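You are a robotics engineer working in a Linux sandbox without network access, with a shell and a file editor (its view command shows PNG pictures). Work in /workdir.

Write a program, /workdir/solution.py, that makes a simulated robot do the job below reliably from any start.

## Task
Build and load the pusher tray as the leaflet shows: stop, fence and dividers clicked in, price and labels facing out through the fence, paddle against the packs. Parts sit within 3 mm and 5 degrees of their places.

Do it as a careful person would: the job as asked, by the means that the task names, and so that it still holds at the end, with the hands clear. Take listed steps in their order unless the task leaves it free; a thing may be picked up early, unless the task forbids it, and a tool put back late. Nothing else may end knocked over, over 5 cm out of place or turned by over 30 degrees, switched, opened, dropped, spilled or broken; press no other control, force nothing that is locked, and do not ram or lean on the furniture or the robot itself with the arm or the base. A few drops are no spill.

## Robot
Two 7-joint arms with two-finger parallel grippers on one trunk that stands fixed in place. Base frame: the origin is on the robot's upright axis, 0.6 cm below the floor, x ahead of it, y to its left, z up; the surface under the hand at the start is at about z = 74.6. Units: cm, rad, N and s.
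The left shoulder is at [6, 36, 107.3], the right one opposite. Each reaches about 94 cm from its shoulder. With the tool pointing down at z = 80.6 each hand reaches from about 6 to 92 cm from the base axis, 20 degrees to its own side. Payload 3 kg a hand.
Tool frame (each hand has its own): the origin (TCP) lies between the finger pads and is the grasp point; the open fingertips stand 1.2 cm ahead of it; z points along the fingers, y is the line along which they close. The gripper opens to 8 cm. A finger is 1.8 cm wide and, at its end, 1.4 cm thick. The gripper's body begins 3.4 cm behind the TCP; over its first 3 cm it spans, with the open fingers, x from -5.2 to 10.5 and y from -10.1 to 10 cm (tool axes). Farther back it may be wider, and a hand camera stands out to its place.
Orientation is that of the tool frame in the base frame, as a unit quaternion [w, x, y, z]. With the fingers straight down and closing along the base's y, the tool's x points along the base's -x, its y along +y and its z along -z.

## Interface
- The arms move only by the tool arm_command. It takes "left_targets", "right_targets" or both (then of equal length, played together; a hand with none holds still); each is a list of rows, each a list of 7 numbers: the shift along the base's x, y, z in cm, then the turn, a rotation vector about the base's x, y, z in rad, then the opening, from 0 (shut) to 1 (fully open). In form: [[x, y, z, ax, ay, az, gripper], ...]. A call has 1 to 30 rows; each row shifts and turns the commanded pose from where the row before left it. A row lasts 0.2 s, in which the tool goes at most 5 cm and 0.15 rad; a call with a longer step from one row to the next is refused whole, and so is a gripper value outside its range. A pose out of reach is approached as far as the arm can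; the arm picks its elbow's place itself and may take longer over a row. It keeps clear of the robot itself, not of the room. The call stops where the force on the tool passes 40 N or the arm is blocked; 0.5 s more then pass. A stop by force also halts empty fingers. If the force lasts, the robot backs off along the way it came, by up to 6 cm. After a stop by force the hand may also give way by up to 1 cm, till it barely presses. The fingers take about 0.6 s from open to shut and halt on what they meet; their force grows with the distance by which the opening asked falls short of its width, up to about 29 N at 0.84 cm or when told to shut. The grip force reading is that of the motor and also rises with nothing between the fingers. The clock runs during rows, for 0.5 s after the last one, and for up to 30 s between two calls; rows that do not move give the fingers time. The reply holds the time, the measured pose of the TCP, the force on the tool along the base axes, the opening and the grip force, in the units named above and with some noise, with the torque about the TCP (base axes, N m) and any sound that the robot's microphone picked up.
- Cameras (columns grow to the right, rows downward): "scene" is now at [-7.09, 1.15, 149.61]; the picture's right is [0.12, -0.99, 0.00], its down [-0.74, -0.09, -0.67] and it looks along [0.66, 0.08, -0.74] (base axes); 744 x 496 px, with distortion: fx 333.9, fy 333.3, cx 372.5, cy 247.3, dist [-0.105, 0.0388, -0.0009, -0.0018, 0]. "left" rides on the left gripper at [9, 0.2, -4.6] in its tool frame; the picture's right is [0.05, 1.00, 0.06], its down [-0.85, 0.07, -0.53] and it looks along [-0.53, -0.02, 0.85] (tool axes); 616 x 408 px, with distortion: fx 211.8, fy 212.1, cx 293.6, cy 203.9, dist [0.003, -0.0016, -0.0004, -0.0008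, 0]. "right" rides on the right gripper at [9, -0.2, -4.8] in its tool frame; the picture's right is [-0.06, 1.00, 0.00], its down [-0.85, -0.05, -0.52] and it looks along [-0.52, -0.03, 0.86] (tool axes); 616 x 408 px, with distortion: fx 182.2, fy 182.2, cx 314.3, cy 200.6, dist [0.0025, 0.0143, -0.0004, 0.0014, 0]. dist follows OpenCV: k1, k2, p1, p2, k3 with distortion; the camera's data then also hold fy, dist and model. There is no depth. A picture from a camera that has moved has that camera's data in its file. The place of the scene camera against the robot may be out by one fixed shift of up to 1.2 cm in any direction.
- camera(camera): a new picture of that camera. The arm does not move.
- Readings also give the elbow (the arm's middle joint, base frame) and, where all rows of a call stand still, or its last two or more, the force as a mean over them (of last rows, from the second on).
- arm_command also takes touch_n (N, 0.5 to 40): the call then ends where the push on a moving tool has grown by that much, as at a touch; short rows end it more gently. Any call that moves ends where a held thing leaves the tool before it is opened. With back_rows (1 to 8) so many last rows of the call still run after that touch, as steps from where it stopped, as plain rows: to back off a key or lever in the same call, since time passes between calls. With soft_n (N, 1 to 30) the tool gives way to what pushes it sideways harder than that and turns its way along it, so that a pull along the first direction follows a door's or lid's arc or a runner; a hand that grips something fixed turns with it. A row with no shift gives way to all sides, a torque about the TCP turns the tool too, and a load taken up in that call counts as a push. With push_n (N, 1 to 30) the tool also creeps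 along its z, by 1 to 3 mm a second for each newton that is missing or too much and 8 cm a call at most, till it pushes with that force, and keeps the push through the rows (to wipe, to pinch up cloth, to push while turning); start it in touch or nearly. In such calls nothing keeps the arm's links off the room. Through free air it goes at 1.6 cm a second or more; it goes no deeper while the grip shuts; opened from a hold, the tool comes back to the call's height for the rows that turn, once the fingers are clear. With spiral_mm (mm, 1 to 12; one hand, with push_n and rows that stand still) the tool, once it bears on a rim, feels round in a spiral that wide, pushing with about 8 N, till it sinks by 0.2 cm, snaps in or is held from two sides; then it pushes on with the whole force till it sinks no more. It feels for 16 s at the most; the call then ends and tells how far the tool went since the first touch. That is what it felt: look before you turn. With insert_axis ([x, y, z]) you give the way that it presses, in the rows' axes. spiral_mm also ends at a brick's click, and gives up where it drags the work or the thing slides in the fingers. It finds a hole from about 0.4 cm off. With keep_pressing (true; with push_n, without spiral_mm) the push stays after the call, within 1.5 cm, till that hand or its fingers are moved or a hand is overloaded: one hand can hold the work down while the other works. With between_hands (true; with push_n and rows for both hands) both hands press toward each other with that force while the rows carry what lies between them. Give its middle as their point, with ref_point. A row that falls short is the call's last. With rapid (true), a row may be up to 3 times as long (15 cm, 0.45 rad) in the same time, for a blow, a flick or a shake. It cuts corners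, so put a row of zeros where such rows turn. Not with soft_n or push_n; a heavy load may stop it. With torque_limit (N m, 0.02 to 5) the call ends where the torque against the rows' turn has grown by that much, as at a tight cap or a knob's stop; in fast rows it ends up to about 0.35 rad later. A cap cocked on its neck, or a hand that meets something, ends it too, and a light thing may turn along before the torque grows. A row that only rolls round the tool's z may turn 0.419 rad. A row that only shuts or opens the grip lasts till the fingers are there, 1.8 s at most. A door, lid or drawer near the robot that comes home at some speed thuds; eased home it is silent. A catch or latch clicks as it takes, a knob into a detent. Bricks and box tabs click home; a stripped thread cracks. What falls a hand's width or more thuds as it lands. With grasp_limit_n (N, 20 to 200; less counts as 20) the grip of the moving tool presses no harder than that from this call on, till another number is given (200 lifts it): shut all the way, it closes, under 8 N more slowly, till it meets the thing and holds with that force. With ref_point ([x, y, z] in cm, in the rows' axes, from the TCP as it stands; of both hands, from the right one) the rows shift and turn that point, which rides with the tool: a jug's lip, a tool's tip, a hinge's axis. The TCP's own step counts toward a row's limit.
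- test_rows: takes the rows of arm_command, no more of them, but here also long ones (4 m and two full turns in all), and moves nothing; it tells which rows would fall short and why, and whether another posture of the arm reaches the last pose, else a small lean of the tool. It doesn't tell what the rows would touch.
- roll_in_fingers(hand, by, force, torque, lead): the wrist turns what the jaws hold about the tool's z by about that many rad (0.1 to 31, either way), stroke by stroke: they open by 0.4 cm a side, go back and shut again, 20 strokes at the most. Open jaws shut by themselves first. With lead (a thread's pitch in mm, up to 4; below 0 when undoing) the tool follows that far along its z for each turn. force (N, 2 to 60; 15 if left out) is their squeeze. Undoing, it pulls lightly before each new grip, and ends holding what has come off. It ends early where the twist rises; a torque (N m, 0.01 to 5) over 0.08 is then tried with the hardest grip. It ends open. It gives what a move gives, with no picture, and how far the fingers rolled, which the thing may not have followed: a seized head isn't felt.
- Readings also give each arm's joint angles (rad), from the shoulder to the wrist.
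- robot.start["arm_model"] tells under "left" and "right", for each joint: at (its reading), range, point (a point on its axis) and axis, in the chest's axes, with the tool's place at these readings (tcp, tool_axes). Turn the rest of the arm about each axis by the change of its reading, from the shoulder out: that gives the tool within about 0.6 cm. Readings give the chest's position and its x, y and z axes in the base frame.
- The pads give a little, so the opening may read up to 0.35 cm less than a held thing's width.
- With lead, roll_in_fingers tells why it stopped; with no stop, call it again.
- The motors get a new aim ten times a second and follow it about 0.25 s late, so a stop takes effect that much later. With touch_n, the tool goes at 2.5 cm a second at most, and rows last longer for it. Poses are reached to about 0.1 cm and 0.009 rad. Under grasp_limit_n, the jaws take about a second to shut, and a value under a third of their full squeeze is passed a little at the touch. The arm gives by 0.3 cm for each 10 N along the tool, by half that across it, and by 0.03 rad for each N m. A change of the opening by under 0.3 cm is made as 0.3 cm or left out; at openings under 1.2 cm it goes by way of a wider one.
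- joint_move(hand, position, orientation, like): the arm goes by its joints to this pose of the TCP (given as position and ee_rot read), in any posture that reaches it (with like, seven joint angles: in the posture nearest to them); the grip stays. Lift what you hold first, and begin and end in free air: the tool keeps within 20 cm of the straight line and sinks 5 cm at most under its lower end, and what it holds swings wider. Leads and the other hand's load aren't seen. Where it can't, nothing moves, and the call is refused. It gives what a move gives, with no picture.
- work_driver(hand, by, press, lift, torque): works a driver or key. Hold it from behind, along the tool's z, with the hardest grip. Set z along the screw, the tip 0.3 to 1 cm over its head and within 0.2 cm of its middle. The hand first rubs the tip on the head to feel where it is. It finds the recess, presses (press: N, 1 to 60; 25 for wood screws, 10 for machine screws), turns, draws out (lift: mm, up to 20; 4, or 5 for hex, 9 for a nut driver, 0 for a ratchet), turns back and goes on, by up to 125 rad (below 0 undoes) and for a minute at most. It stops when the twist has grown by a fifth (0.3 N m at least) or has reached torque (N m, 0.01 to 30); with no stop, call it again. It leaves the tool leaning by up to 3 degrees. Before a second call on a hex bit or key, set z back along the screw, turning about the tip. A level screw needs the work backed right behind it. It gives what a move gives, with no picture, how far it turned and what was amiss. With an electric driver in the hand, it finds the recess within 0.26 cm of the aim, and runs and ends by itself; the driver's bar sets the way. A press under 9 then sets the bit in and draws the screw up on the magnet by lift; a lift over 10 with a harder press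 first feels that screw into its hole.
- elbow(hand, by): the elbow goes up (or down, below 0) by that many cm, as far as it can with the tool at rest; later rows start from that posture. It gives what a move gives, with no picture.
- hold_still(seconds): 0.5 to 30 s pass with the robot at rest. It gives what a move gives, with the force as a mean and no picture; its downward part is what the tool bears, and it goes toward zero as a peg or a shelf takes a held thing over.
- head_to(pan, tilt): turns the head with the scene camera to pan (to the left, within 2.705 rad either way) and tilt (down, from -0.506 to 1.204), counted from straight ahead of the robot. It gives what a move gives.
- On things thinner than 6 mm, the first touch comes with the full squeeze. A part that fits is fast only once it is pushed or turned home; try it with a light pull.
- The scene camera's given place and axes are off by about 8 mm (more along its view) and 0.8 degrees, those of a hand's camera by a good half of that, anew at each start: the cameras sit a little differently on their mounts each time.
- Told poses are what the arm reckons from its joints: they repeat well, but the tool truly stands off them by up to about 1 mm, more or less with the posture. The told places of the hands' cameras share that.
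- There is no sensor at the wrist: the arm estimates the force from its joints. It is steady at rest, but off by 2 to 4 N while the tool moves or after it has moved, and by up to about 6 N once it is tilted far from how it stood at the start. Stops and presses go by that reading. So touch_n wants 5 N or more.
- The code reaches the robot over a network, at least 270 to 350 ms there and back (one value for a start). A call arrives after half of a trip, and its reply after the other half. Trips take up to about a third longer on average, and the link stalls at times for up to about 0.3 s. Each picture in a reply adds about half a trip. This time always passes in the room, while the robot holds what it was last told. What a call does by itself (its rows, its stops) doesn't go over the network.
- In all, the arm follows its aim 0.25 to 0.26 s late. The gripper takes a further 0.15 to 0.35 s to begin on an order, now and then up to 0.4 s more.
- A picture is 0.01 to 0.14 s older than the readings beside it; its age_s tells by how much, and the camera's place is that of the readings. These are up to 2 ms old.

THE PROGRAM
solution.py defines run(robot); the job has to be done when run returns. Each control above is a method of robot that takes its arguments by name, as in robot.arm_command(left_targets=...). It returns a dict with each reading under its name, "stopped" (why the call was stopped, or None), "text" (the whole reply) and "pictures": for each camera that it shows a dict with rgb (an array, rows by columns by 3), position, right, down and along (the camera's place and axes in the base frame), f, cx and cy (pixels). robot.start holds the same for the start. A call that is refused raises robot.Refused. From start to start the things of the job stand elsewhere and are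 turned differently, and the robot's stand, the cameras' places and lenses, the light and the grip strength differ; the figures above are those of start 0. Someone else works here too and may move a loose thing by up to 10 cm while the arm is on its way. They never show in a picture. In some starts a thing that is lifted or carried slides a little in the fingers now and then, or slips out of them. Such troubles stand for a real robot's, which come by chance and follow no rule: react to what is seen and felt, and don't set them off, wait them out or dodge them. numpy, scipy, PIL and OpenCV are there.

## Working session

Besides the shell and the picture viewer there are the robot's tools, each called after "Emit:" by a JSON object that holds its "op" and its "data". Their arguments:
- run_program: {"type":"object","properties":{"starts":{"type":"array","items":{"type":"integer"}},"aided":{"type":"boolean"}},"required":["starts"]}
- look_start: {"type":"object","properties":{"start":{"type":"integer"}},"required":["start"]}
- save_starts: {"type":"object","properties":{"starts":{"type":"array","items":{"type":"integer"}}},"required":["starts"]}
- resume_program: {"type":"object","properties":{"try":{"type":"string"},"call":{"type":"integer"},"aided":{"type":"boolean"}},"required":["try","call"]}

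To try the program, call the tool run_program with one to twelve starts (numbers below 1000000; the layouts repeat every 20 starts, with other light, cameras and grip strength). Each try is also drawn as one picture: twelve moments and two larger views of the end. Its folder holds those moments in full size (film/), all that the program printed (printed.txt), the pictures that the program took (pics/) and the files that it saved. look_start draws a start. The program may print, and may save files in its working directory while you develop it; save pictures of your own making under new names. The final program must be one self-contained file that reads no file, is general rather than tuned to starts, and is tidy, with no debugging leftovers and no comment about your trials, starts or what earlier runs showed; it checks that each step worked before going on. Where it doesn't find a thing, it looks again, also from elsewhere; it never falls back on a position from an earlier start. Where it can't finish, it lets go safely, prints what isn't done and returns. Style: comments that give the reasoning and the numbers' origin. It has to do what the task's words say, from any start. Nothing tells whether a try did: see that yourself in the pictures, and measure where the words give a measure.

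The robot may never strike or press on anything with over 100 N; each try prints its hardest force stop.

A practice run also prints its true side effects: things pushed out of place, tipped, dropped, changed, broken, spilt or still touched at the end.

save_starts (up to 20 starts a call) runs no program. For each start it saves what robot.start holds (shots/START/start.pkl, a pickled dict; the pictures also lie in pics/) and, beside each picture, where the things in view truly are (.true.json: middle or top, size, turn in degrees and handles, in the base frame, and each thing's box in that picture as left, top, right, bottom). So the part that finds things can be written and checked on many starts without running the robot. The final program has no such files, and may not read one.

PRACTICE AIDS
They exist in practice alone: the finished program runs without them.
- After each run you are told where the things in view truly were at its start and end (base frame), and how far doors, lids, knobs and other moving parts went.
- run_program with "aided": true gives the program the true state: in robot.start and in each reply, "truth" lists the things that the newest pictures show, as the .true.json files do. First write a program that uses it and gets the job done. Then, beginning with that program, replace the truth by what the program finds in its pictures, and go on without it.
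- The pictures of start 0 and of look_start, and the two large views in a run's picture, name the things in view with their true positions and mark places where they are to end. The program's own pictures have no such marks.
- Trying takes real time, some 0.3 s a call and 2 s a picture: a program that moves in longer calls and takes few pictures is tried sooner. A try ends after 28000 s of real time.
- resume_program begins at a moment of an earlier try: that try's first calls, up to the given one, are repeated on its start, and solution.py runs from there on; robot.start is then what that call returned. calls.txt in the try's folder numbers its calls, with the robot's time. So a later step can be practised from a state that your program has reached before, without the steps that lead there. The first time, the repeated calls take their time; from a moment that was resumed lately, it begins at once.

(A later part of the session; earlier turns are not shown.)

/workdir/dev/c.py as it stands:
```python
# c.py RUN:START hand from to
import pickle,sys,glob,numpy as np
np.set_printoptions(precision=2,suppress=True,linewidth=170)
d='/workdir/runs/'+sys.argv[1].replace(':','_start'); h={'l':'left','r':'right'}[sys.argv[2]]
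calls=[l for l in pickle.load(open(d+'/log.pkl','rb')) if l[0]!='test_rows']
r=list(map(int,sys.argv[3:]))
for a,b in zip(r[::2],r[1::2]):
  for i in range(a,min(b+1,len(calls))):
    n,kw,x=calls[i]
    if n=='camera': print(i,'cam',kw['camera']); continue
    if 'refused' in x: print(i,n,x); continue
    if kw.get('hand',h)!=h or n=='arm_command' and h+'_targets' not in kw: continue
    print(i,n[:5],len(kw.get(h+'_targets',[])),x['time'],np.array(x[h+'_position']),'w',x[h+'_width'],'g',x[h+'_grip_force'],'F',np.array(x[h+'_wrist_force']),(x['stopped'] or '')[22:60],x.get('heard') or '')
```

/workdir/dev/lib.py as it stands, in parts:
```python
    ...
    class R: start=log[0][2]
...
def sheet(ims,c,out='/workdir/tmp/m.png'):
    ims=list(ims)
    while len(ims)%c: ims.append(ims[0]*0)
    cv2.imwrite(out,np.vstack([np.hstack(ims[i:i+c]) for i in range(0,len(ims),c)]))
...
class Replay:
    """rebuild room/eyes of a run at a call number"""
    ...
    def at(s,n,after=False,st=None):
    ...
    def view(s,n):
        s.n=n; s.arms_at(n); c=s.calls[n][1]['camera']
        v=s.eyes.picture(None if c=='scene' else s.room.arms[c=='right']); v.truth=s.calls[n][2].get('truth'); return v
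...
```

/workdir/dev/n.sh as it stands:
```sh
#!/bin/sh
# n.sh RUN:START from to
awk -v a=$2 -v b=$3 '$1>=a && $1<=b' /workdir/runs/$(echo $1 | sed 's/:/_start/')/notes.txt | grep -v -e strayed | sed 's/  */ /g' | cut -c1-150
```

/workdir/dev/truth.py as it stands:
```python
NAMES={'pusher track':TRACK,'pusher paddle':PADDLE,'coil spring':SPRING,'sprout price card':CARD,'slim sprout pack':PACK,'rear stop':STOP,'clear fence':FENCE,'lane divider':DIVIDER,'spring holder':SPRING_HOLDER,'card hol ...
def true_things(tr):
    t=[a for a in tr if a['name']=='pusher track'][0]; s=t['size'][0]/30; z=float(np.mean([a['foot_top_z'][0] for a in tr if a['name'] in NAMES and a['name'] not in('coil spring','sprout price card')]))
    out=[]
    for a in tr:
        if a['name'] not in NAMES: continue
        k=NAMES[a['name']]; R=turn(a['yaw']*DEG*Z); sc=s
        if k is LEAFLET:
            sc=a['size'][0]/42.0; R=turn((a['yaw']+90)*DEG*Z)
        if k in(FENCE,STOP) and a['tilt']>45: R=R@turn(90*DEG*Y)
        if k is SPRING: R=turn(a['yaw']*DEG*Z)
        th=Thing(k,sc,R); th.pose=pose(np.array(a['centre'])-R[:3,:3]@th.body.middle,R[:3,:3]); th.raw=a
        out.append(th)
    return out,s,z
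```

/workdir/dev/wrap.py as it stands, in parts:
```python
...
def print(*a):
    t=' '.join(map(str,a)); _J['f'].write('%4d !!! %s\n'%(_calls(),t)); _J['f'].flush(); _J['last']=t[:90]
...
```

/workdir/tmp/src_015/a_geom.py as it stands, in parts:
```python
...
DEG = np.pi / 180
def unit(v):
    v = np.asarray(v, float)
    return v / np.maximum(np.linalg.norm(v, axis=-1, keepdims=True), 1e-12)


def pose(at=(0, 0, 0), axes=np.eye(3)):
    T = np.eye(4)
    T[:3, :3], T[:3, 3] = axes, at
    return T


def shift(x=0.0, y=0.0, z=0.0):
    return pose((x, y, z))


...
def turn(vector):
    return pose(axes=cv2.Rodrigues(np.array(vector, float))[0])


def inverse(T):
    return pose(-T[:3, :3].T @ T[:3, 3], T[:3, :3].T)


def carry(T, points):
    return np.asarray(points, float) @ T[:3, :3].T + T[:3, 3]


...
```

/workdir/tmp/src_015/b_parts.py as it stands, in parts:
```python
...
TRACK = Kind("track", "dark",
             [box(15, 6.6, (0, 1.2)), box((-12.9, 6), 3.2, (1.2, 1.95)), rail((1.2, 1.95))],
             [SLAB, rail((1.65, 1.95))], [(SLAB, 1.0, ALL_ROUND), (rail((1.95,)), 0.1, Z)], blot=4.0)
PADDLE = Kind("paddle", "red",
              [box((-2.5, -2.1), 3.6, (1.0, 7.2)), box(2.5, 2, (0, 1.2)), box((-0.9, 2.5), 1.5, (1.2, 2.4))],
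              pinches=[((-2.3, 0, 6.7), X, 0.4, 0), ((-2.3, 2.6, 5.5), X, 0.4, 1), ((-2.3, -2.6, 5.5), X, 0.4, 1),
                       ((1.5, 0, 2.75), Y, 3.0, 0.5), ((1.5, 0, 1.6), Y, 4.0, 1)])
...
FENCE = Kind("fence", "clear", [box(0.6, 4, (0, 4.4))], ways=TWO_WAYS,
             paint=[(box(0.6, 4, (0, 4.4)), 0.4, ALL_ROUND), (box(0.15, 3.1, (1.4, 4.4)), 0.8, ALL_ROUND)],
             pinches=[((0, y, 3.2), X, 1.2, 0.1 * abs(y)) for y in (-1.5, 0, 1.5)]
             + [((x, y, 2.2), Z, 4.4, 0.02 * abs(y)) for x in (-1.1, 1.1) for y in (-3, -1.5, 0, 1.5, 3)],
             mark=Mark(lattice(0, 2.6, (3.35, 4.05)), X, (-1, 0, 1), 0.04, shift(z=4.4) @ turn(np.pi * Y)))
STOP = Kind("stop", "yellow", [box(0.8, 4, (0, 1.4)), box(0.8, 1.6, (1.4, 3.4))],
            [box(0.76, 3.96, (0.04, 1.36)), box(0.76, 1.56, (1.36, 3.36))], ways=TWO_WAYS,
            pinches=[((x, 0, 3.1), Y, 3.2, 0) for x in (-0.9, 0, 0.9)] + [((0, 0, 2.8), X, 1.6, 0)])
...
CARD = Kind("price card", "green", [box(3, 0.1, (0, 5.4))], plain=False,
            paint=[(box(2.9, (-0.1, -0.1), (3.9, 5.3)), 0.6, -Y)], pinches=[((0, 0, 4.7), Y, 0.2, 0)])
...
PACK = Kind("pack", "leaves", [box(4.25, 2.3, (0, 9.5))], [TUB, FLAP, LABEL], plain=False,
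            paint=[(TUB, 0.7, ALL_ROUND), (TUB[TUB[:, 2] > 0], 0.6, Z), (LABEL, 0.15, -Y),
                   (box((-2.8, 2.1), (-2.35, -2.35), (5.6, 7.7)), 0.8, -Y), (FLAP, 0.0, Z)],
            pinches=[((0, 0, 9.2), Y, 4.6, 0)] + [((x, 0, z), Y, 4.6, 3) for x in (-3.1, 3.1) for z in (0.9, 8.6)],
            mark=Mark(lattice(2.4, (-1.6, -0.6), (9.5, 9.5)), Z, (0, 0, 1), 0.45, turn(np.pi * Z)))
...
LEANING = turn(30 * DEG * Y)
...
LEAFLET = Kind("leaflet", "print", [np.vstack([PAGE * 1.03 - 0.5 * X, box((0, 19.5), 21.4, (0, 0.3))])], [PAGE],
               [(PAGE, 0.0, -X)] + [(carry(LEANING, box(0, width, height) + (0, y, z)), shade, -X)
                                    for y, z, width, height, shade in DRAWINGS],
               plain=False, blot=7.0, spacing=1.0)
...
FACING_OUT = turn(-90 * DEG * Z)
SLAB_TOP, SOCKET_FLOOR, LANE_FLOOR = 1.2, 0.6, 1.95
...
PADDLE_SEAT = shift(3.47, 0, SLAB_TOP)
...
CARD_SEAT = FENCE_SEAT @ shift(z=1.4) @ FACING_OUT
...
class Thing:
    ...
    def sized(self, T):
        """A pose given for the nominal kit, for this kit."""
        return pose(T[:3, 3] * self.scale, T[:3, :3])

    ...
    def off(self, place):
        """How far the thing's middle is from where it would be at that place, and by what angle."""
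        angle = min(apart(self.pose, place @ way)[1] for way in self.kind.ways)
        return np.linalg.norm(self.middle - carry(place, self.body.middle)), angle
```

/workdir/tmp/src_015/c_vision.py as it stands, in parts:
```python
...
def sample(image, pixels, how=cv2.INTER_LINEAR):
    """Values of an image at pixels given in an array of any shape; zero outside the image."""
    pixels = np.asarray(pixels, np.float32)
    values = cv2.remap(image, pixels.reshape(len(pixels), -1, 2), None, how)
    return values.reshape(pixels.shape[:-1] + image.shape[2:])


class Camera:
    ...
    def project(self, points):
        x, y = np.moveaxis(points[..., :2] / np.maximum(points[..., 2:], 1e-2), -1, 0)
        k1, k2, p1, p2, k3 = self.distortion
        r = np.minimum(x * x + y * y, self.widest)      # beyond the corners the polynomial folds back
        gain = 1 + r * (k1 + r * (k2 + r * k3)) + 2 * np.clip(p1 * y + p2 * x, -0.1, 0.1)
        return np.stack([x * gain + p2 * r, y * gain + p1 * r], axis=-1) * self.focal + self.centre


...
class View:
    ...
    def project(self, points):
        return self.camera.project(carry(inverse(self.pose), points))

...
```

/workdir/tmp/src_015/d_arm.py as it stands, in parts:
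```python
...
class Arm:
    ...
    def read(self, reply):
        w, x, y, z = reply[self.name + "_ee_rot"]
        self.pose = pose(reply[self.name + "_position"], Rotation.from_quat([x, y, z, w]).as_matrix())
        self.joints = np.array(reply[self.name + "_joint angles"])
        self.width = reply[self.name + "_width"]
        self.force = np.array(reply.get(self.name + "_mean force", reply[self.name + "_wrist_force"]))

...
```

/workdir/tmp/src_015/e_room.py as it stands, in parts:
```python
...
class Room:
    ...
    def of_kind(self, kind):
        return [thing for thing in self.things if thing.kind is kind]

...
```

View /workdir/tmp/m.png

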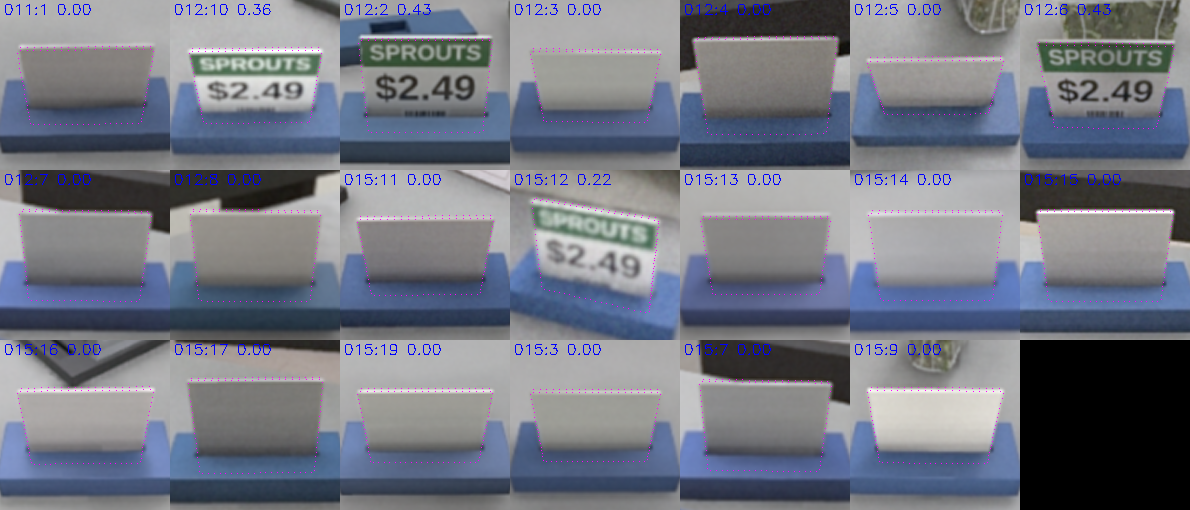

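```bash
cd /workdir; grep "confirm  track" runs/015_start12/notes.txt | tail -3 | sed 's/  */ /g'; python dev/c.py 015:12 l 250 296; grep -h "lower    price" runs/01[25]_*/notes.txt | sed 's/  */ /g' | awk '$9<1' ; grep "load     price" runs/01[25]_*/notes.txt | grep -v start12| sed 's/  */ /g'
```

```text
 82 181 confirm track sup 0.80 moved 0.02 0.0 err(0.02 -0.05 -0.06|0 t0) 0.87 0.00
 98 210 confirm track sup 0.82 moved 0.00 0.0 err(-0.00 -0.01 -0.06|0 t0) 0.88 0.00
 112 231 confirm track sup 0.85 moved 0.02 0.0 err(0.00 -0.03 -0.06|0 t0) 0.90 0.00
250 cam left
251 arm_c 1 506.2 [54.79 -4.98 86.25] w 0.18 g 39.5 F [0.7 1.9 0.9]  
252 arm_c 4 507.9 [54.85 -4.91 84.61] w 0.18 g 39.3 F [-1.   1.7  1.8]  
253 arm_c 1 509.0 [54.73 -4.88 84.71] w 0.18 g 39.9 F [-0.1  1.5  0.3]  
254 arm_c 1 510.1 [54.82 -4.92 84.69] w 0.18 g 39.9 F [-1.2  0.5 -0.1]  
255 arm_c 1 511.2 [54.83 -4.91 84.69] w 0.18 g 40.2 F [-1.1  0.4 -0.1]  
256 arm_c 1 512.3 [54.79 -5.   84.71] w 0.18 g 40.0 F [-0.6  0.3  0.9]  
257 arm_c 1 513.4 [54.8  -4.93 84.68] w 0.18 g 40.6 F [0.6 1.8 0.5]  
258 arm_c 10 516.2 [54.86 -4.89 83.99] w 0.18 g 40.0 F [0.1 2.3 2.3]  hand): the force on the tool changed  
259 arm_c 4 518.1 [54.77 -4.81 83.94] w 0.18 g 40.2 F [ 1.2 -0.4  3. ]  hand): the force on the tool changed  
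260 arm_c 4 519.7 [54.85 -4.91 83.99] w 0.18 g 40.4 F [0.1 0.6 1.9]  hand): the force on the tool changed  
261 arm_c 4 521.4 [54.82 -4.81 83.96] w 0.18 g 40.3 F [-0.6  1.2  2.2]  hand): the force on the tool changed  
262 arm_c 2 522.7 [54.79 -4.92 84.8 ] w 0.18 g 40.3 F [0.7 1.4 0.8]  
263 arm_c 2 524.0 [54.76 -5.04 84.67] w 0.18 g 39.7 F [-0.9  1.8  1.2]  
264 arm_c 1 525.1 [54.8  -5.02 84.69] w 0.18 g 40.4 F [0.2 0.8 1.2]  
265 arm_c 1 526.2 [54.8  -5.03 84.79] w 0.18 g 39.9 F [1.5 1.2 1.8]  
266 arm_c 1 527.2 [54.81 -5.04 84.68] w 0.18 g 39.8 F [0.  0.5 1.7]  
267 arm_c 10 529.9 [54.84 -5.06 84.08] w 0.18 g 39.3 F [0.9 3.2 0.8]  hand): the force on the tool changed  
268 arm_c 5 531.6 [54.83 -5.01 84.09] w 0.18 g 39.6 F [1.6 2.1 1. ]  hand): the force on the tool changed  
269 arm_c 1 532.7 [54.81 -5.05 84.8 ] w 0.18 g 40.1 F [-0.4  0.9  1.7]  
270 arm_c 1 533.8 [54.78 -4.84 84.68] w 0.18 g 39.8 F [0.7 0.2 1.7]  
271 arm_c 1 534.9 [54.84 -4.87 84.77] w 0.18 g 39.7 F [ 0.5  1.1 -1.4]  
272 arm_c 1 535.9 [54.79 -4.8  84.64] w 0.18 g 39.5 F [-0.4  0.8  0.4]  
273 arm_c 1 537.0 [54.83 -4.82 84.69] w 0.18 g 40.3 F [0.7 1.3 0.6]  
274 arm_c 1 538.1 [54.83 -4.82 84.69] w 0.18 g 39.8 F [0.7 1.4 0.6]  
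275 arm_c 1 539.2 [54.79 -4.83 84.78] w 0.18 g 40.2 F [ 2.4  1.1 -0.2]  
276 arm_c 11 542.2 [54.76 -4.79 83.89] w 0.18 g 39.8 F [1.  0.7 1.4] t hand): the force on the tool changed 
277 arm_c 4 544.0 [54.76 -4.81 83.88] w 0.18 g 40.3 F [0.8 1.3 1.4]  hand): the force on the tool changed  
278 arm_c 2 545.2 [54.77 -4.81 84.79] w 0.18 g 40.1 F [ 1.2  1.  -0.1]  
279 arm_c 1 546.3 [54.78 -5.2  84.71] w 0.18 g 40.5 F [0.4 1.7 0. ]  
280 arm_c 1 547.4 [54.82 -5.11 84.7 ] w 0.18 g 40.2 F [0.1 2.  1.2]  
281 arm_c 1 548.5 [54.82 -5.12 84.71] w 0.18 g 40.5 F [-0.6  2.1  0.3]  
282 arm_c 1 549.6 [54.77 -5.21 84.72] w 0.18 g 40.5 F [-0.5  2.4  0.4]  
283 arm_c 1 550.7 [54.82 -5.11 84.69] w 0.18 g 39.8 F [-0.2  0.8  0.7]  
284 arm_c 1 551.8 [54.84 -5.11 84.71] w 0.18 g 40.2 F [1.  1.  1.8]  
285 arm_c 11 554.7 [54.78 -5.1  84.1 ] w 0.18 g 40.1 F [0.5 1.5 1.2] t hand): the force on the tool changed 
286 arm_c 5 556.4 [54.77 -5.13 84.1 ] w 0.18 g 39.9 F [-0.8  1.9  2.4]  hand): the force on the tool changed  
287 arm_c 1 557.5 [54.73 -5.12 84.81] w 0.18 g 39.8 F [-0.1  1.1 -0.1]  
288 arm_c 2 558.7 [54.85 -4.79 84.7 ] w 0.18 g 40.1 F [-0.5  1.   0.8]  
289 arm_c 1 559.9 [54.8  -4.68 84.72] w 0.18 g 39.7 F [-0.8  1.3 -0.1]  
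290 arm_c 1 561.0 [54.79 -4.73 84.71] w 0.18 g 39.6 F [0.5 0.2 1.2]  
291 arm_c 1 562.0 [54.8  -4.74 84.72] w 0.18 g 39.7 F [0.5 1.7 0.7]  
292 arm_c 1 563.2 [54.78 -4.71 84.7 ] w 0.18 g 40.3 F [0.1 0.8 1.6]  
293 arm_c 1 564.3 [54.79 -4.72 84.71] w 0.18 g 39.8 F [0.2 0.8 1.6]  
294 arm_c 11 567.4 [54.81 -4.78 83.92] w 0.18 g 40.1 F [1.9 2.  1.2] t hand): the force on the tool changed 
295 arm_c 4 569.0 [54.81 -4.77 83.91] w 0.18 g 40.3 F [0.8 1.4 0.6]  hand): the force on the tool changed  
296 arm_c 2 570.5 [54.78 -4.77 84.79] w 0.18 g 39.5 F [0.3 1.4 0.7]  
 285 568 lower price card 0.00 0.05 -0.02 0.05
 452 964 lower price card 0.00 0.06 -0.03 0.03
 329 665 lower price card 0.00 -0.04 0.03 0.07
 288 573 lower price card 0.00 -0.03 -0.02 0.05
 343 670 lower price card 0.10 0.08 0.02 -0.01
 291 574 lower price card 0.00 0.07 -0.01 0.12
 287 552 lower price card 0.00 0.04 -0.01 0.05
 318 638 lower price card 0.00 0.03 0.01 0.12
 343 696 lower price card 0.00 -0.00 -0.08 0.12
 266 538 lower price card 0.00 -0.02 -0.05 -0.01
 271 511 lower price card 0.00 -0.02 -0.02 0.12
 288 568 lower price card 0.00 0.03 0.01 -0.04
 422 850 lower price card 0.00 -0.01 0.01 0.03
 309 614 lower price card 0.00 0.05 -0.00 0.03
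 327 618 lower price card 0.00 0.02 0.03 0.06
 321 596 lower price card 0.00 0.02 -0.02 0.08
 308 612 lower price card 0.00 0.02 -0.00 0.04
runs/012_start10/notes.txt: 274 550 load price card sup 0.82 moved 0.13 0.4 err(0.05 0.06 0.05|0 t0) 0.82 0.89
runs/012_start2/notes.txt: 441 945 load price card sup 0.83 moved 0.06 1.0 err(0.03 -0.05 0.01|1 t0) 0.83 0.80
runs/012_start4/notes.txt: 317 645 load price card sup 0.74 moved 0.09 0.3 err(-0.08 0.02 -0.01|1 t0) 0.74 0.78
runs/012_start5/notes.txt: 276 553 load price card sup 0.74 moved 0.06 0.6 err(-0.01 -0.01 0.01|1 t0) 0.74 0.86
runs/012_start6/notes.txt: 322 640 load price card sup 0.81 moved 0.06 1.4 err(0.01 -0.06 -0.05|2 t0) 0.81 0.80
runs/012_start7/notes.txt: 280 556 load price card sup 0.82 moved 0.16 0.4 err(0.01 -0.01 0.04|1 t0) 0.82 0.80
runs/012_start8/notes.txt: 276 533 load price card sup 0.69 moved 0.07 0.4 err(-0.11 -0.05 -0.04|1 t0) 0.69 0.84
runs/015_start11/notes.txt: 307 619 load price card sup 0.79 moved 1.55 0.7 err(0.07 -0.00 0.03|1 t0) 0.62 0.78
runs/015_start13/notes.txt: 331 676 load price card sup 0.80 moved 0.11 0.6 err(-0.09 0.01 -0.03|1 t0) 0.80 0.81
runs/015_start14/notes.txt: 253 516 load price card sup 0.78 moved 0.36 0.6 err(-0.02 -0.02 -0.06|1 t0) 0.78 0.81
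runs/015_start15/notes.txt: 260 493 load price card sup 0.79 moved 0.10 0.5 err(0.05 -0.02 0.06|1 t0) 0.79 0.76
runs/015_start16/notes.txt: 277 549 load price card sup 0.77 moved 0.07 0.1 err(0.04 -0.01 -0.07|0 t0) 0.77 0.81
runs/015_start17/notes.txt: 411 832 load price card sup 0.79 moved 0.11 0.5 err(0.01 -0.02 -0.08|1 t0) 0.79 0.82
runs/015_start19/notes.txt: 298 597 load price card sup 0.83 moved 0.06 0.6 err(-0.00 0.09 -0.10|1 t0) 0.83 0.79
runs/015_start3/notes.txt: 315 599 load price card sup 0.75 moved 0.06 0.9 err(0.02 0.02 0.08|180 t0) 0.75 0.85
runs/015_start7/notes.txt: 310 578 load price card sup 0.80 moved 0.16 0.3 err(-0.01 -0.02 -0.04|0 t0) 0.80 0.81
runs/015_start9/notes.txt: 297 594 load price card sup 0.78 moved 0.14 0.3 err(-0.03 0.02 -0.04|1 t0) 0.78 0.71
```

```bash
cd /workdir && sh dev/n.sh 015:18 55 120 | grep track | head; python dev/c.py 015:18 r 70 82; grep -h " slide " runs/01[25]_*/notes.txt | awk '{print $1,$5,$6,$7,$8}' | paste - - - 
```

```text
 75 166 confirm track sup 0.87 moved 0.76 1.2 err(-0.02 -0.04 -0.11|0 t0) 0.91 0.00
 78 173 confirm track sup 0.60 moved 0.26 3.9 err(1.32 4.63 -0.11|0 t0) 0.70 0.00
 81 176 confirm track sup 0.60 moved 0.10 0.2 err(1.41 4.90 -0.12|0 t0) 0.69 0.00
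 86 183 confirm track sup 0.52 moved 0.09 0.3 err(1.46 5.01 -0.12|0 t0) 0.65 0.00
 95 201 confirm track sup 0.58 moved 0.02 0.1 err(1.46 5.03 -0.12|0 t0) 0.70 0.00
 101 213 confirm track sup 0.59 moved 0.06 0.0 err(1.46 5.09 -0.12|0 t0) 0.72 0.00
 101 213 confirm track sup 0.60 moved 0.02 0.0 err(1.46 5.12 -0.11|0 t0) 0.72 0.00
 103 216 confirm track sup 0.53 moved 0.12 0.0 err(1.47 5.00 -0.11|0 t0) 0.67 0.00
 105 219 confirm track sup 0.53 moved 0.03 0.0 err(1.44 4.99 -0.12|0 t0) 0.67 0.00
 111 228 confirm track sup 0.54 moved 0.01 0.0 err(1.45 4.99 -0.12|0 t0) 0.67 0.00
70 arm_c 9 159.9 [78.3  -1.66 82.58] w 0.4 g 37.6 F [-0.8 -0.1  2.3] t hand): the force on the tool changed 
71 arm_c 5 161.8 [78.34 -1.69 82.58] w 0.4 g 37.3 F [-0.4  1.2  2.2] t hand): the force on the tool changed 
72 arm_c 1 162.8 [78.34 -1.7  82.58] w 0.4 g 36.3 F [-0.4  1.1  3.9]  
73 arm_c 13 166.2 [77.72 -3.91 82.58] w 0.4 g 37.3 F [1.  4.  2.3]  
74 cam left
75 cam right
76 arm_c 16 172.6 [ 76.28 -10.2   82.5 ] w 0.4 g 37.3 F [0.8 3.1 3.3]  
77 cam left
78 cam right
79 arm_c 3 176.3 [ 76.21 -10.49  82.5 ] w 0.4 g 37.0 F [-0.4  4.   2.8]  
80 cam left
81 cam right
82 arm_c 1 180.1 [ 76.27 -10.62  82.42] w 2.01 g 0.1 F [-0.6 -0.6  0.9]  
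73 0.00 0.04 0.07 0.18	75 0.00 0.06 0.09 -0.02	77 0.00 0.06 0.06 0.08
75 0.00 0.01 0.01 0.08	78 0.00 0.02 0.03 -0.01	81 0.00 0.01 0.04 -0.04
148 0.00 0.03 0.00 0.01	151 0.00 0.01 0.02 0.05	154 0.00 0.03 0.02 -0.10
200 0.00 -0.01 -0.00 -0.19	75 0.00 -0.00 0.01 0.03	78 0.00 -0.02 0.01 -0.04
81 0.00 -0.01 0.02 0.05	83 0.00 -0.00 0.00 0.13	86 0.00 0.19 0.22 0.14
89 0.00 0.21 0.26 0.09	73 0.00 -0.03 0.07 0.21	75 0.00 -0.04 0.07 -0.03
77 0.00 -0.06 0.09 -0.02	72 0.00 -0.00 0.02 -0.01	74 0.00 0.01 0.01 0.06
76 0.00 -0.01 -0.00 0.04	76 0.00 0.06 0.04 0.13	79 0.00 0.13 0.04 -0.11
81 0.00 0.10 0.07 0.09	103 0.00 -0.01 -0.02 0.02	105 0.00 0.00 -0.04 -0.03
73 0.00 0.01 -0.00 0.04	76 0.00 -0.01 0.02 0.02	79 0.00 0.01 0.02 0.02
78 0.00 -0.04 -0.00 0.13	80 0.00 -0.06 0.03 0.08	82 0.00 -0.06 0.01 0.00
93 0.00 0.02 0.03 0.31	96 0.00 0.07 0.13 0.25	99 0.00 0.00 0.00 -0.17
142 0.00 -0.03 0.01 -0.04	74 0.00 0.00 -0.02 0.12	76 0.00 -0.01 0.02 0.04
78 0.00 -0.02 0.01 0.08	87 0.00 -0.00 0.01 -0.11	90 0.00 -0.05 -0.00 -0.04
93 0.00 0.00 0.00 -0.00	138 0.00 0.01 -0.02 -0.11	74 0.00 -0.02 0.03 0.04
77 0.00 -0.00 -0.00 -0.03	80 0.00 -0.01 0.03 0.10	75 0.00 -0.04 0.01 0.09
78 0.00 0.00 0.01 -0.12	81 0.00 -0.03 -0.01 0.02	80 0.00 -0.00 -0.02 -0.04
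83 0.00 0.01 -0.01 0.03	86 0.00 -0.01 -0.01 0.01	100 0.00 0.01 -0.01 0.14
103 0.00 -0.04 -0.15 0.08	106 0.00 -0.01 -0.03 0.08	177 0.00 0.02 0.03 -0.07
179 0.00 -0.01 -0.00 0.03	75 0.00 -0.31 -0.70 1.13	78 0.00 -0.23 0.14 -0.22
81 0.00 -0.02 -0.06 0.05	111 0.00 0.00 -0.01 -0.01	188 0.00 0.01 0.00 0.00
81 0.00 -0.05 0.07 0.07	83 0.00 0.02 -0.03 0.02	85 0.00 -0.02 -0.02 0.05
75 0.00 0.02 -0.01 0.03	78 0.00 -0.00 0.00 -0.05	81 0.00 0.00 -0.00 0.07
77 0.00 0.04 0.05 0.11	79 0.00 -0.03 0.01 -0.08	81 0.00 0.02 -0.01 0.08
125 0.00 -0.01 0.01 0.02	78 0.00 -0.01 0.03 0.06	80 0.00 -0.04 -0.00 -0.08
82 0.00 0.03 0.01 0.08		
```

```bash
cd /workdir && sed -n 275,300p runs/015_start12/calls.txt | cut -c1-120 | head -8; cat > solution.py <<'E'
import numpy as np
def run(robot):
    def p(t,r): print(t,r['time'],r['left_position'],r['left_wrist_force'],r['left_width'],(r['stopped'] or '')[20:70])
    p('start',robot.start)
    # yaw wiggle with light load
    for name,v in (('yaw',[0,0,0,0,0,0.03]),('x',[0.15,0,0,0,0,0]),('y',[0,0.12,0,0,0,0])):
        v=np.array(v,float)
        for k,s in enumerate((1,-1,-1,1)):
            d=s*v; d[2]=-0.12*(k==0)
            p(name,robot.arm_command(left_targets=[[*map(float,d/2),0.]]*2))
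        r=robot.arm_command(left_targets=[[0,0,-0.12,0,0,0,0.]]*6,touch_n=6); p('down',r)
        if not r['stopped']: break
E
```

```text
275 521.4 s arm_command
276 522.7 s arm_command
277 524.0 s arm_command
278 525.1 s arm_command
279 526.2 s arm_command
280 527.2 s arm_command
281 529.9 s arm_command
282 531.6 s arm_command
```

Emit:
{"op": "resume_program", "data": {"try": "015_start12", "call": 291}}

```text
start 12: the program ran to its end; ended at 551 s after 5 calls; force stops 0; side effects: pt card is still touched; picture: runs/016_start12/film.png
truly, at the start (base frame, cm): pusher track middle [54.5, -18.4, 75.7], turned -91.0 degrees; pusher paddle middle [59.2, -43.0, 78.3], turned -164.0 degrees; coil spring middle [47.5, -44.7, 76.7], turned 80.0 degrees; sprout price card middle [83.2, 9.3, 77.8], turned 171.0 degrees; slim sprout pack middle [59.7, 3.1, 79.4], turned 95.0 degrees; slim sprout pack middle [39.6, -33.7, 79.4], turned 82.0 degrees; slim sprout pack middle [59.4, 16.1, 79.4], turned 125.0 degrees; rear stop middle [41.6, 11.1, 75.5], turned -160.0 degrees; clear fence middle [54.6, -55.8, 75.3], turned -158.0 degrees; lane divider middle [36.3, -11.7, 77.4], turned -87.0 degrees; lane divider middle [40.1, -9.5, 77.4], turned -84.0 degrees; spring holder middle [47.5, -44.7, 75.5], turned -100.0 degrees; card holder middle [83.2, 9.2, 75.5], turned 171.0 degrees; leaflet middle [80.3, -23.8, 88.9], turned -101.0 degrees
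truly, at the end (base frame, cm): pusher track middle [54.5, -18.5, 75.7], turned -91.0 degrees; pusher paddle middle [54.5, -21.9, 79.4], turned -91.0 degrees; coil spring middle [54.4, -22.7, 78.5], turned 89.0 degrees; sprout price card middle [54.8, -4.9, 81.3], turned 179.0 degrees; slim sprout pack middle [59.7, 3.1, 79.4], turned 95.0 degrees; slim sprout pack middle [39.6, -33.7, 79.4], turned 82.0 degrees; slim sprout pack middle [59.4, 16.1, 79.4], turned 125.0 degrees; rear stop middle [54.2, -30.1, 77.0], turned -91.0 degrees; clear fence middle [54.8, -4.9, 77.5], turned 89.0 degrees; lane divider middle [36.3, -11.7, 77.4], turned -87.0 degrees; lane divider middle [40.1, -9.5, 77.4], turned -84.0 degrees; leaflet middle [80.3, -23.8, 88.9], turned -101.0 degrees; card holder middle [83.1, 8.4, 75.5], turned 171.0 degrees; spring holder middle [47.4, -44.7, 75.5], turned -100.0 degrees
start 544.0 [54.76, -4.8, 83.86] [0.8, 1.3, 1.4] 0.18 ft hand): the force on the tool changed by as much
yaw 545.2 [54.76, -4.75, 83.86] [0.1, 5.1, 3.4] 0.18 
yaw 546.5 [54.72, -4.85, 83.78] [1.1, 2.6, 1.8] 0.18 
yaw 547.8 [54.79, -4.84, 83.78] [-0.4, 4.1, 2.5] 0.18 
yaw 549.1 [54.79, -4.86, 83.79] [1.0, 0.4, 1.2] 0.18 
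down 551.1 [54.8, -4.82, 83.09] [0.4, 0.9, 1.6] 0.18
```

```bash
cd /workdir; cat > dev/end.py <<'E'
# final true offsets (track frame) in aided runs
exec(open('/workdir/dev/lib.py').read())
for d in sorted(glob.glob('/workdir/runs/'+sys.argv[1]+'_*')):
    log=pickle.load(open(d+'/log.pkl','rb')); last={}
    for n,kw,r in log:
        by={}
        for a in r.get('truth') or []: by.setdefault(a['name'],[]).append(a)
        last.update(by)
    if 'pusher track' not in last: continue
    th,s,z=true_things([a for v in last.values() for a in v]); tr=[t for t in th if t.kind is TRACK][0]
    f,st=[[t for t in th if t.kind is k][0] for k in(FENCE,STOP)]
    v=st.middle-f.middle; T=pose(tr.pose[:3,3])@turn(np.arctan2(v[1],v[0])*Z)
    o=d.split('/')[-1]+' s%.2f'%s
    for k,seats in((PADDLE,[PADDLE_SEAT]),(CARD,[CARD_SEAT]),(PACK,[shift(x,0,LANE_FLOOR)@FACING_OUT for x in(-10.85,-6.07,-1.28)])):
        ts=sorted([t for t in th if t.kind is k],key=lambda t:carry(inverse(T),t.middle)[0])
        for t,se in zip(ts,seats):
            p=T@t.sized(se); e=T[:3,:3].T@(t.middle-carry(p,t.body.middle)); o+=' |%s %5.2f %5.2f %3.0f'%(k.name[-4:],e[0],e[1],t.off(p)[1]/DEG)
    if abs(e[0])<1: print(o)
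E
python dev/end.py '01[25]'
```

```text
012_start10 s0.95 |ddle  0.20  0.06   1 |card  0.03  0.01   0 |pack  0.01 -0.08   0 |pack  0.16 -0.21   1 |pack  0.11 -0.12   1
012_start2 s0.98 |ddle -0.14  0.06   0 |card -0.01  0.02   1 |pack -0.06  0.05   0 |pack -0.03  0.18   0 |pack -0.23  0.02   0
012_start4 s1.07 |ddle  0.21 -0.03   1 |card -0.06 -0.14   0 |pack -0.09 -0.09   1 |pack -0.20  0.14   1 |pack  0.07 -0.02   1
012_start5 s1.02 |ddle  0.02  0.07   0 |card  0.03 -0.00   0 |pack  0.04  0.00   0 |pack -0.04  0.04   1 |pack -0.06 -0.04   0
012_start6 s1.07 |ddle  0.16  0.07   0 |card  0.02  0.02   1 |pack  0.03  0.10   1 |pack -0.02 -0.03   0 |pack  0.05  0.02   0
012_start8 s0.94 |ddle  0.15  0.06   1 |card -0.09  0.10   1 |pack -0.05  0.03   0 |pack  0.06  0.34   1 |pack  0.09  0.15   0
015_start11 s1.04 |ddle  0.06 -0.03   0 |card  0.01 -0.04   1 |pack -0.11  0.01   0 |pack -0.24  0.20   0 |pack -0.08 -0.06   0
015_start13 s0.94 |ddle -0.02 -0.07   1 |card -0.01 -0.04   0 |pack -0.01  0.06   0 |pack -0.06  0.10   1 |pack -0.03 -0.21   1
015_start14 s1.04 |ddle  0.20 -0.01   1 |card  0.02 -0.08   0 |pack  0.06 -0.05   0 |pack  0.20 -0.06   2 |pack  0.03 -0.10   2
015_start15 s1.06 |ddle  0.14 -0.01   0 |card -0.05  0.05   1 |pack -0.06  0.03   0 |pack -0.21 -0.02   0 |pack -0.04  0.09   1
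015_start16 s0.99 |ddle  0.18  0.04   1 |card -0.02  0.01   1 |pack  0.09 -0.21   0 |pack  0.17 -0.01   0 |pack  0.06  0.06   1
015_start17 s0.96 |ddle  0.90 -0.00   1 |card -0.07 -0.03   0 |pack -0.10 -0.07   0 |pack  0.03  0.04   2 |pack  0.81  0.00   1
015_start19 s1.05 |ddle  0.08  0.09   1 |card -0.06 -0.08   0 |pack -0.05 -0.02   1 |pack -0.04  0.02   2 |pack -0.05  0.06   1
015_start3 s1.07 |ddle  0.17  0.01   1 |card  0.06  0.01 180 |pack -0.04 -0.02   0 |pack -0.06 -0.06   0 |pack  0.04 -0.03   1
015_start7 s1.03 |ddle -0.07 -0.00   0 |card -0.01 -0.01   0 |pack -0.04 -0.04   0 |pack -0.27  0.13   0 |pack -0.08 -0.08   0
015_start9 s1.06 |ddle  0.17  0.08   0 |card -0.00  0.01   0 |pack  0.04 -0.13   0 |pack -0.03  0.36   0 |pack  0.10  0.18   0
```

```bash
cd /workdir; ls start0 start0/pics tmp/*.png | head -60
```

```text
tmp/m.png
tmp/m2.png
tmp/m3.png

start0:
pics

start0/pics:
000_left.json
000_left.png
000_right.json
000_right.png
000_scene.json
000_scene.png
```

View /workdir/runs/015_start17/film.png

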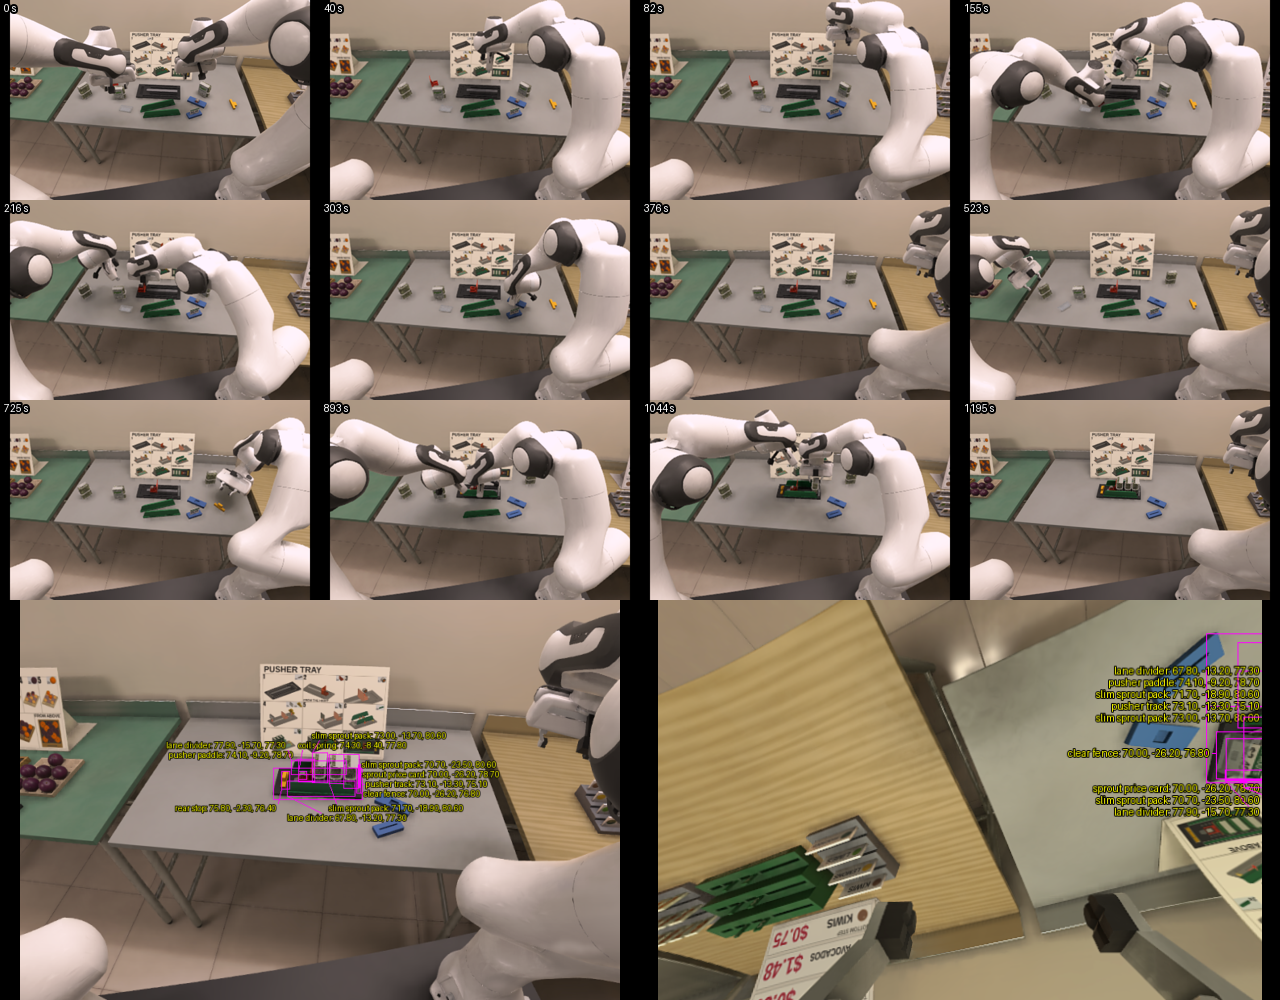

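```bash
cd /workdir && sh dev/n.sh 015:17 520 600 | grep -v "confirm track"; ls runs | head -8; cat > tmp/t23.py <<'E'
exec(open('/workdir/dev/lib.py').read())
best=[]
for d in ['015:7','015:15','015:13','015:16']:
    r=Replay(d); R=r.at(60); L=R.of_kind(LEAFLET)[0]
    p=carry(L.pose@LEANING,np.array([0,-14,4.9])*L.scale)
    for n,c in enumerate(r.calls):
        if c[0]=='camera' and c[1]['camera']!='scene':
            pic=c[2]['pictures'][c[1]['camera']]; v=p-pic['position']
            if unit(v)@pic['along']>.7: best.append((np.linalg.norm(v)/abs(unit(v)@(L.pose@LEANING)[:3,0])*(unit(v)@pic['along']),d,n))
ims=[]
for _,d,n in sorted(best)[:6]:
    r=Replay(d); R=r.at(60); L=R.of_kind(LEAFLET)[0]; v=r.view(n)
    y,z=np.meshgrid(np.linspace(7,-21,560),np.linspace(10.5,0,210))
    P=carry(L.pose@LEANING,np.stack([0*y,y,z],-1)*L.scale)
    ims.append((255*np.clip(sample(v.rgb,v.project(P),cv2.INTER_CUBIC)[...,::-1]*.7,0,1)).astype(np.uint8))
sheet(ims,2)
E
OMP_NUM_THREADS=1 python tmp/t23.py
```

```text
 523 1016 load pack sup 0.67 moved 0.15 1.6 err(0.04 -0.03 -0.05|1 t1) 0.67 0.78
 535 1040 lower pack 0.00 0.05 -0.05 0.04
 546 1051 confirm pack sup 0.68 moved 0.13 0.1 err(0.06 0.04 -0.13|0 t0) 0.75 0.83
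 546 1051 check pack 1.00 0.13 0.00
 546 1051 STEP load_outer_pack 115.24
 546 1051 plan pack 0.34 -1.00 1.00 0.00
 551 1066 confirm pack sup 0.63 moved 0.10 1.3 err(-0.02 -0.13 -0.14|1 t0) 0.71 0.67
 554 1074 grip pack 0.00 4.42 4.41 -0.00 -0.08 -0.05
 562 1092 load pack sup 0.62 moved 0.14 1.1 err(0.06 0.05 -0.09|1 t0) 0.62 0.90
 562 1092 confirm paddle sup 0.70 moved 0.03 0.0 err(-0.04 0.05 -0.07|0 t0) 0.83 0.00
 573 1114 lower pack 0.00 -0.00 0.07 0.07
 584 1125 confirm pack sup 0.55 moved 0.12 0.7 err(0.08 0.02 -0.14|0 t0) 0.68 0.76
 584 1125 check pack 1.00 0.12 0.01
 584 1125 STEP load_middle_pack 117.74
 584 1125 plan pack 1.93 1.00 1.00 0.00
 588 1135 confirm pack sup 0.62 moved 0.10 1.0 err(0.02 0.15 -0.11|1 t0) 0.73 1.00
 591 1144 grip pack 0.00 4.42 4.41 0.02 -0.02 -0.02
 599 1159 load pack sup 0.63 moved 0.09 0.8 err(0.08 0.05 -0.02|2 t0) 0.63 0.91
002_start0
003_start1
004_start1
005_start1
007_start3
007_start7
008_start100
008_start101
```

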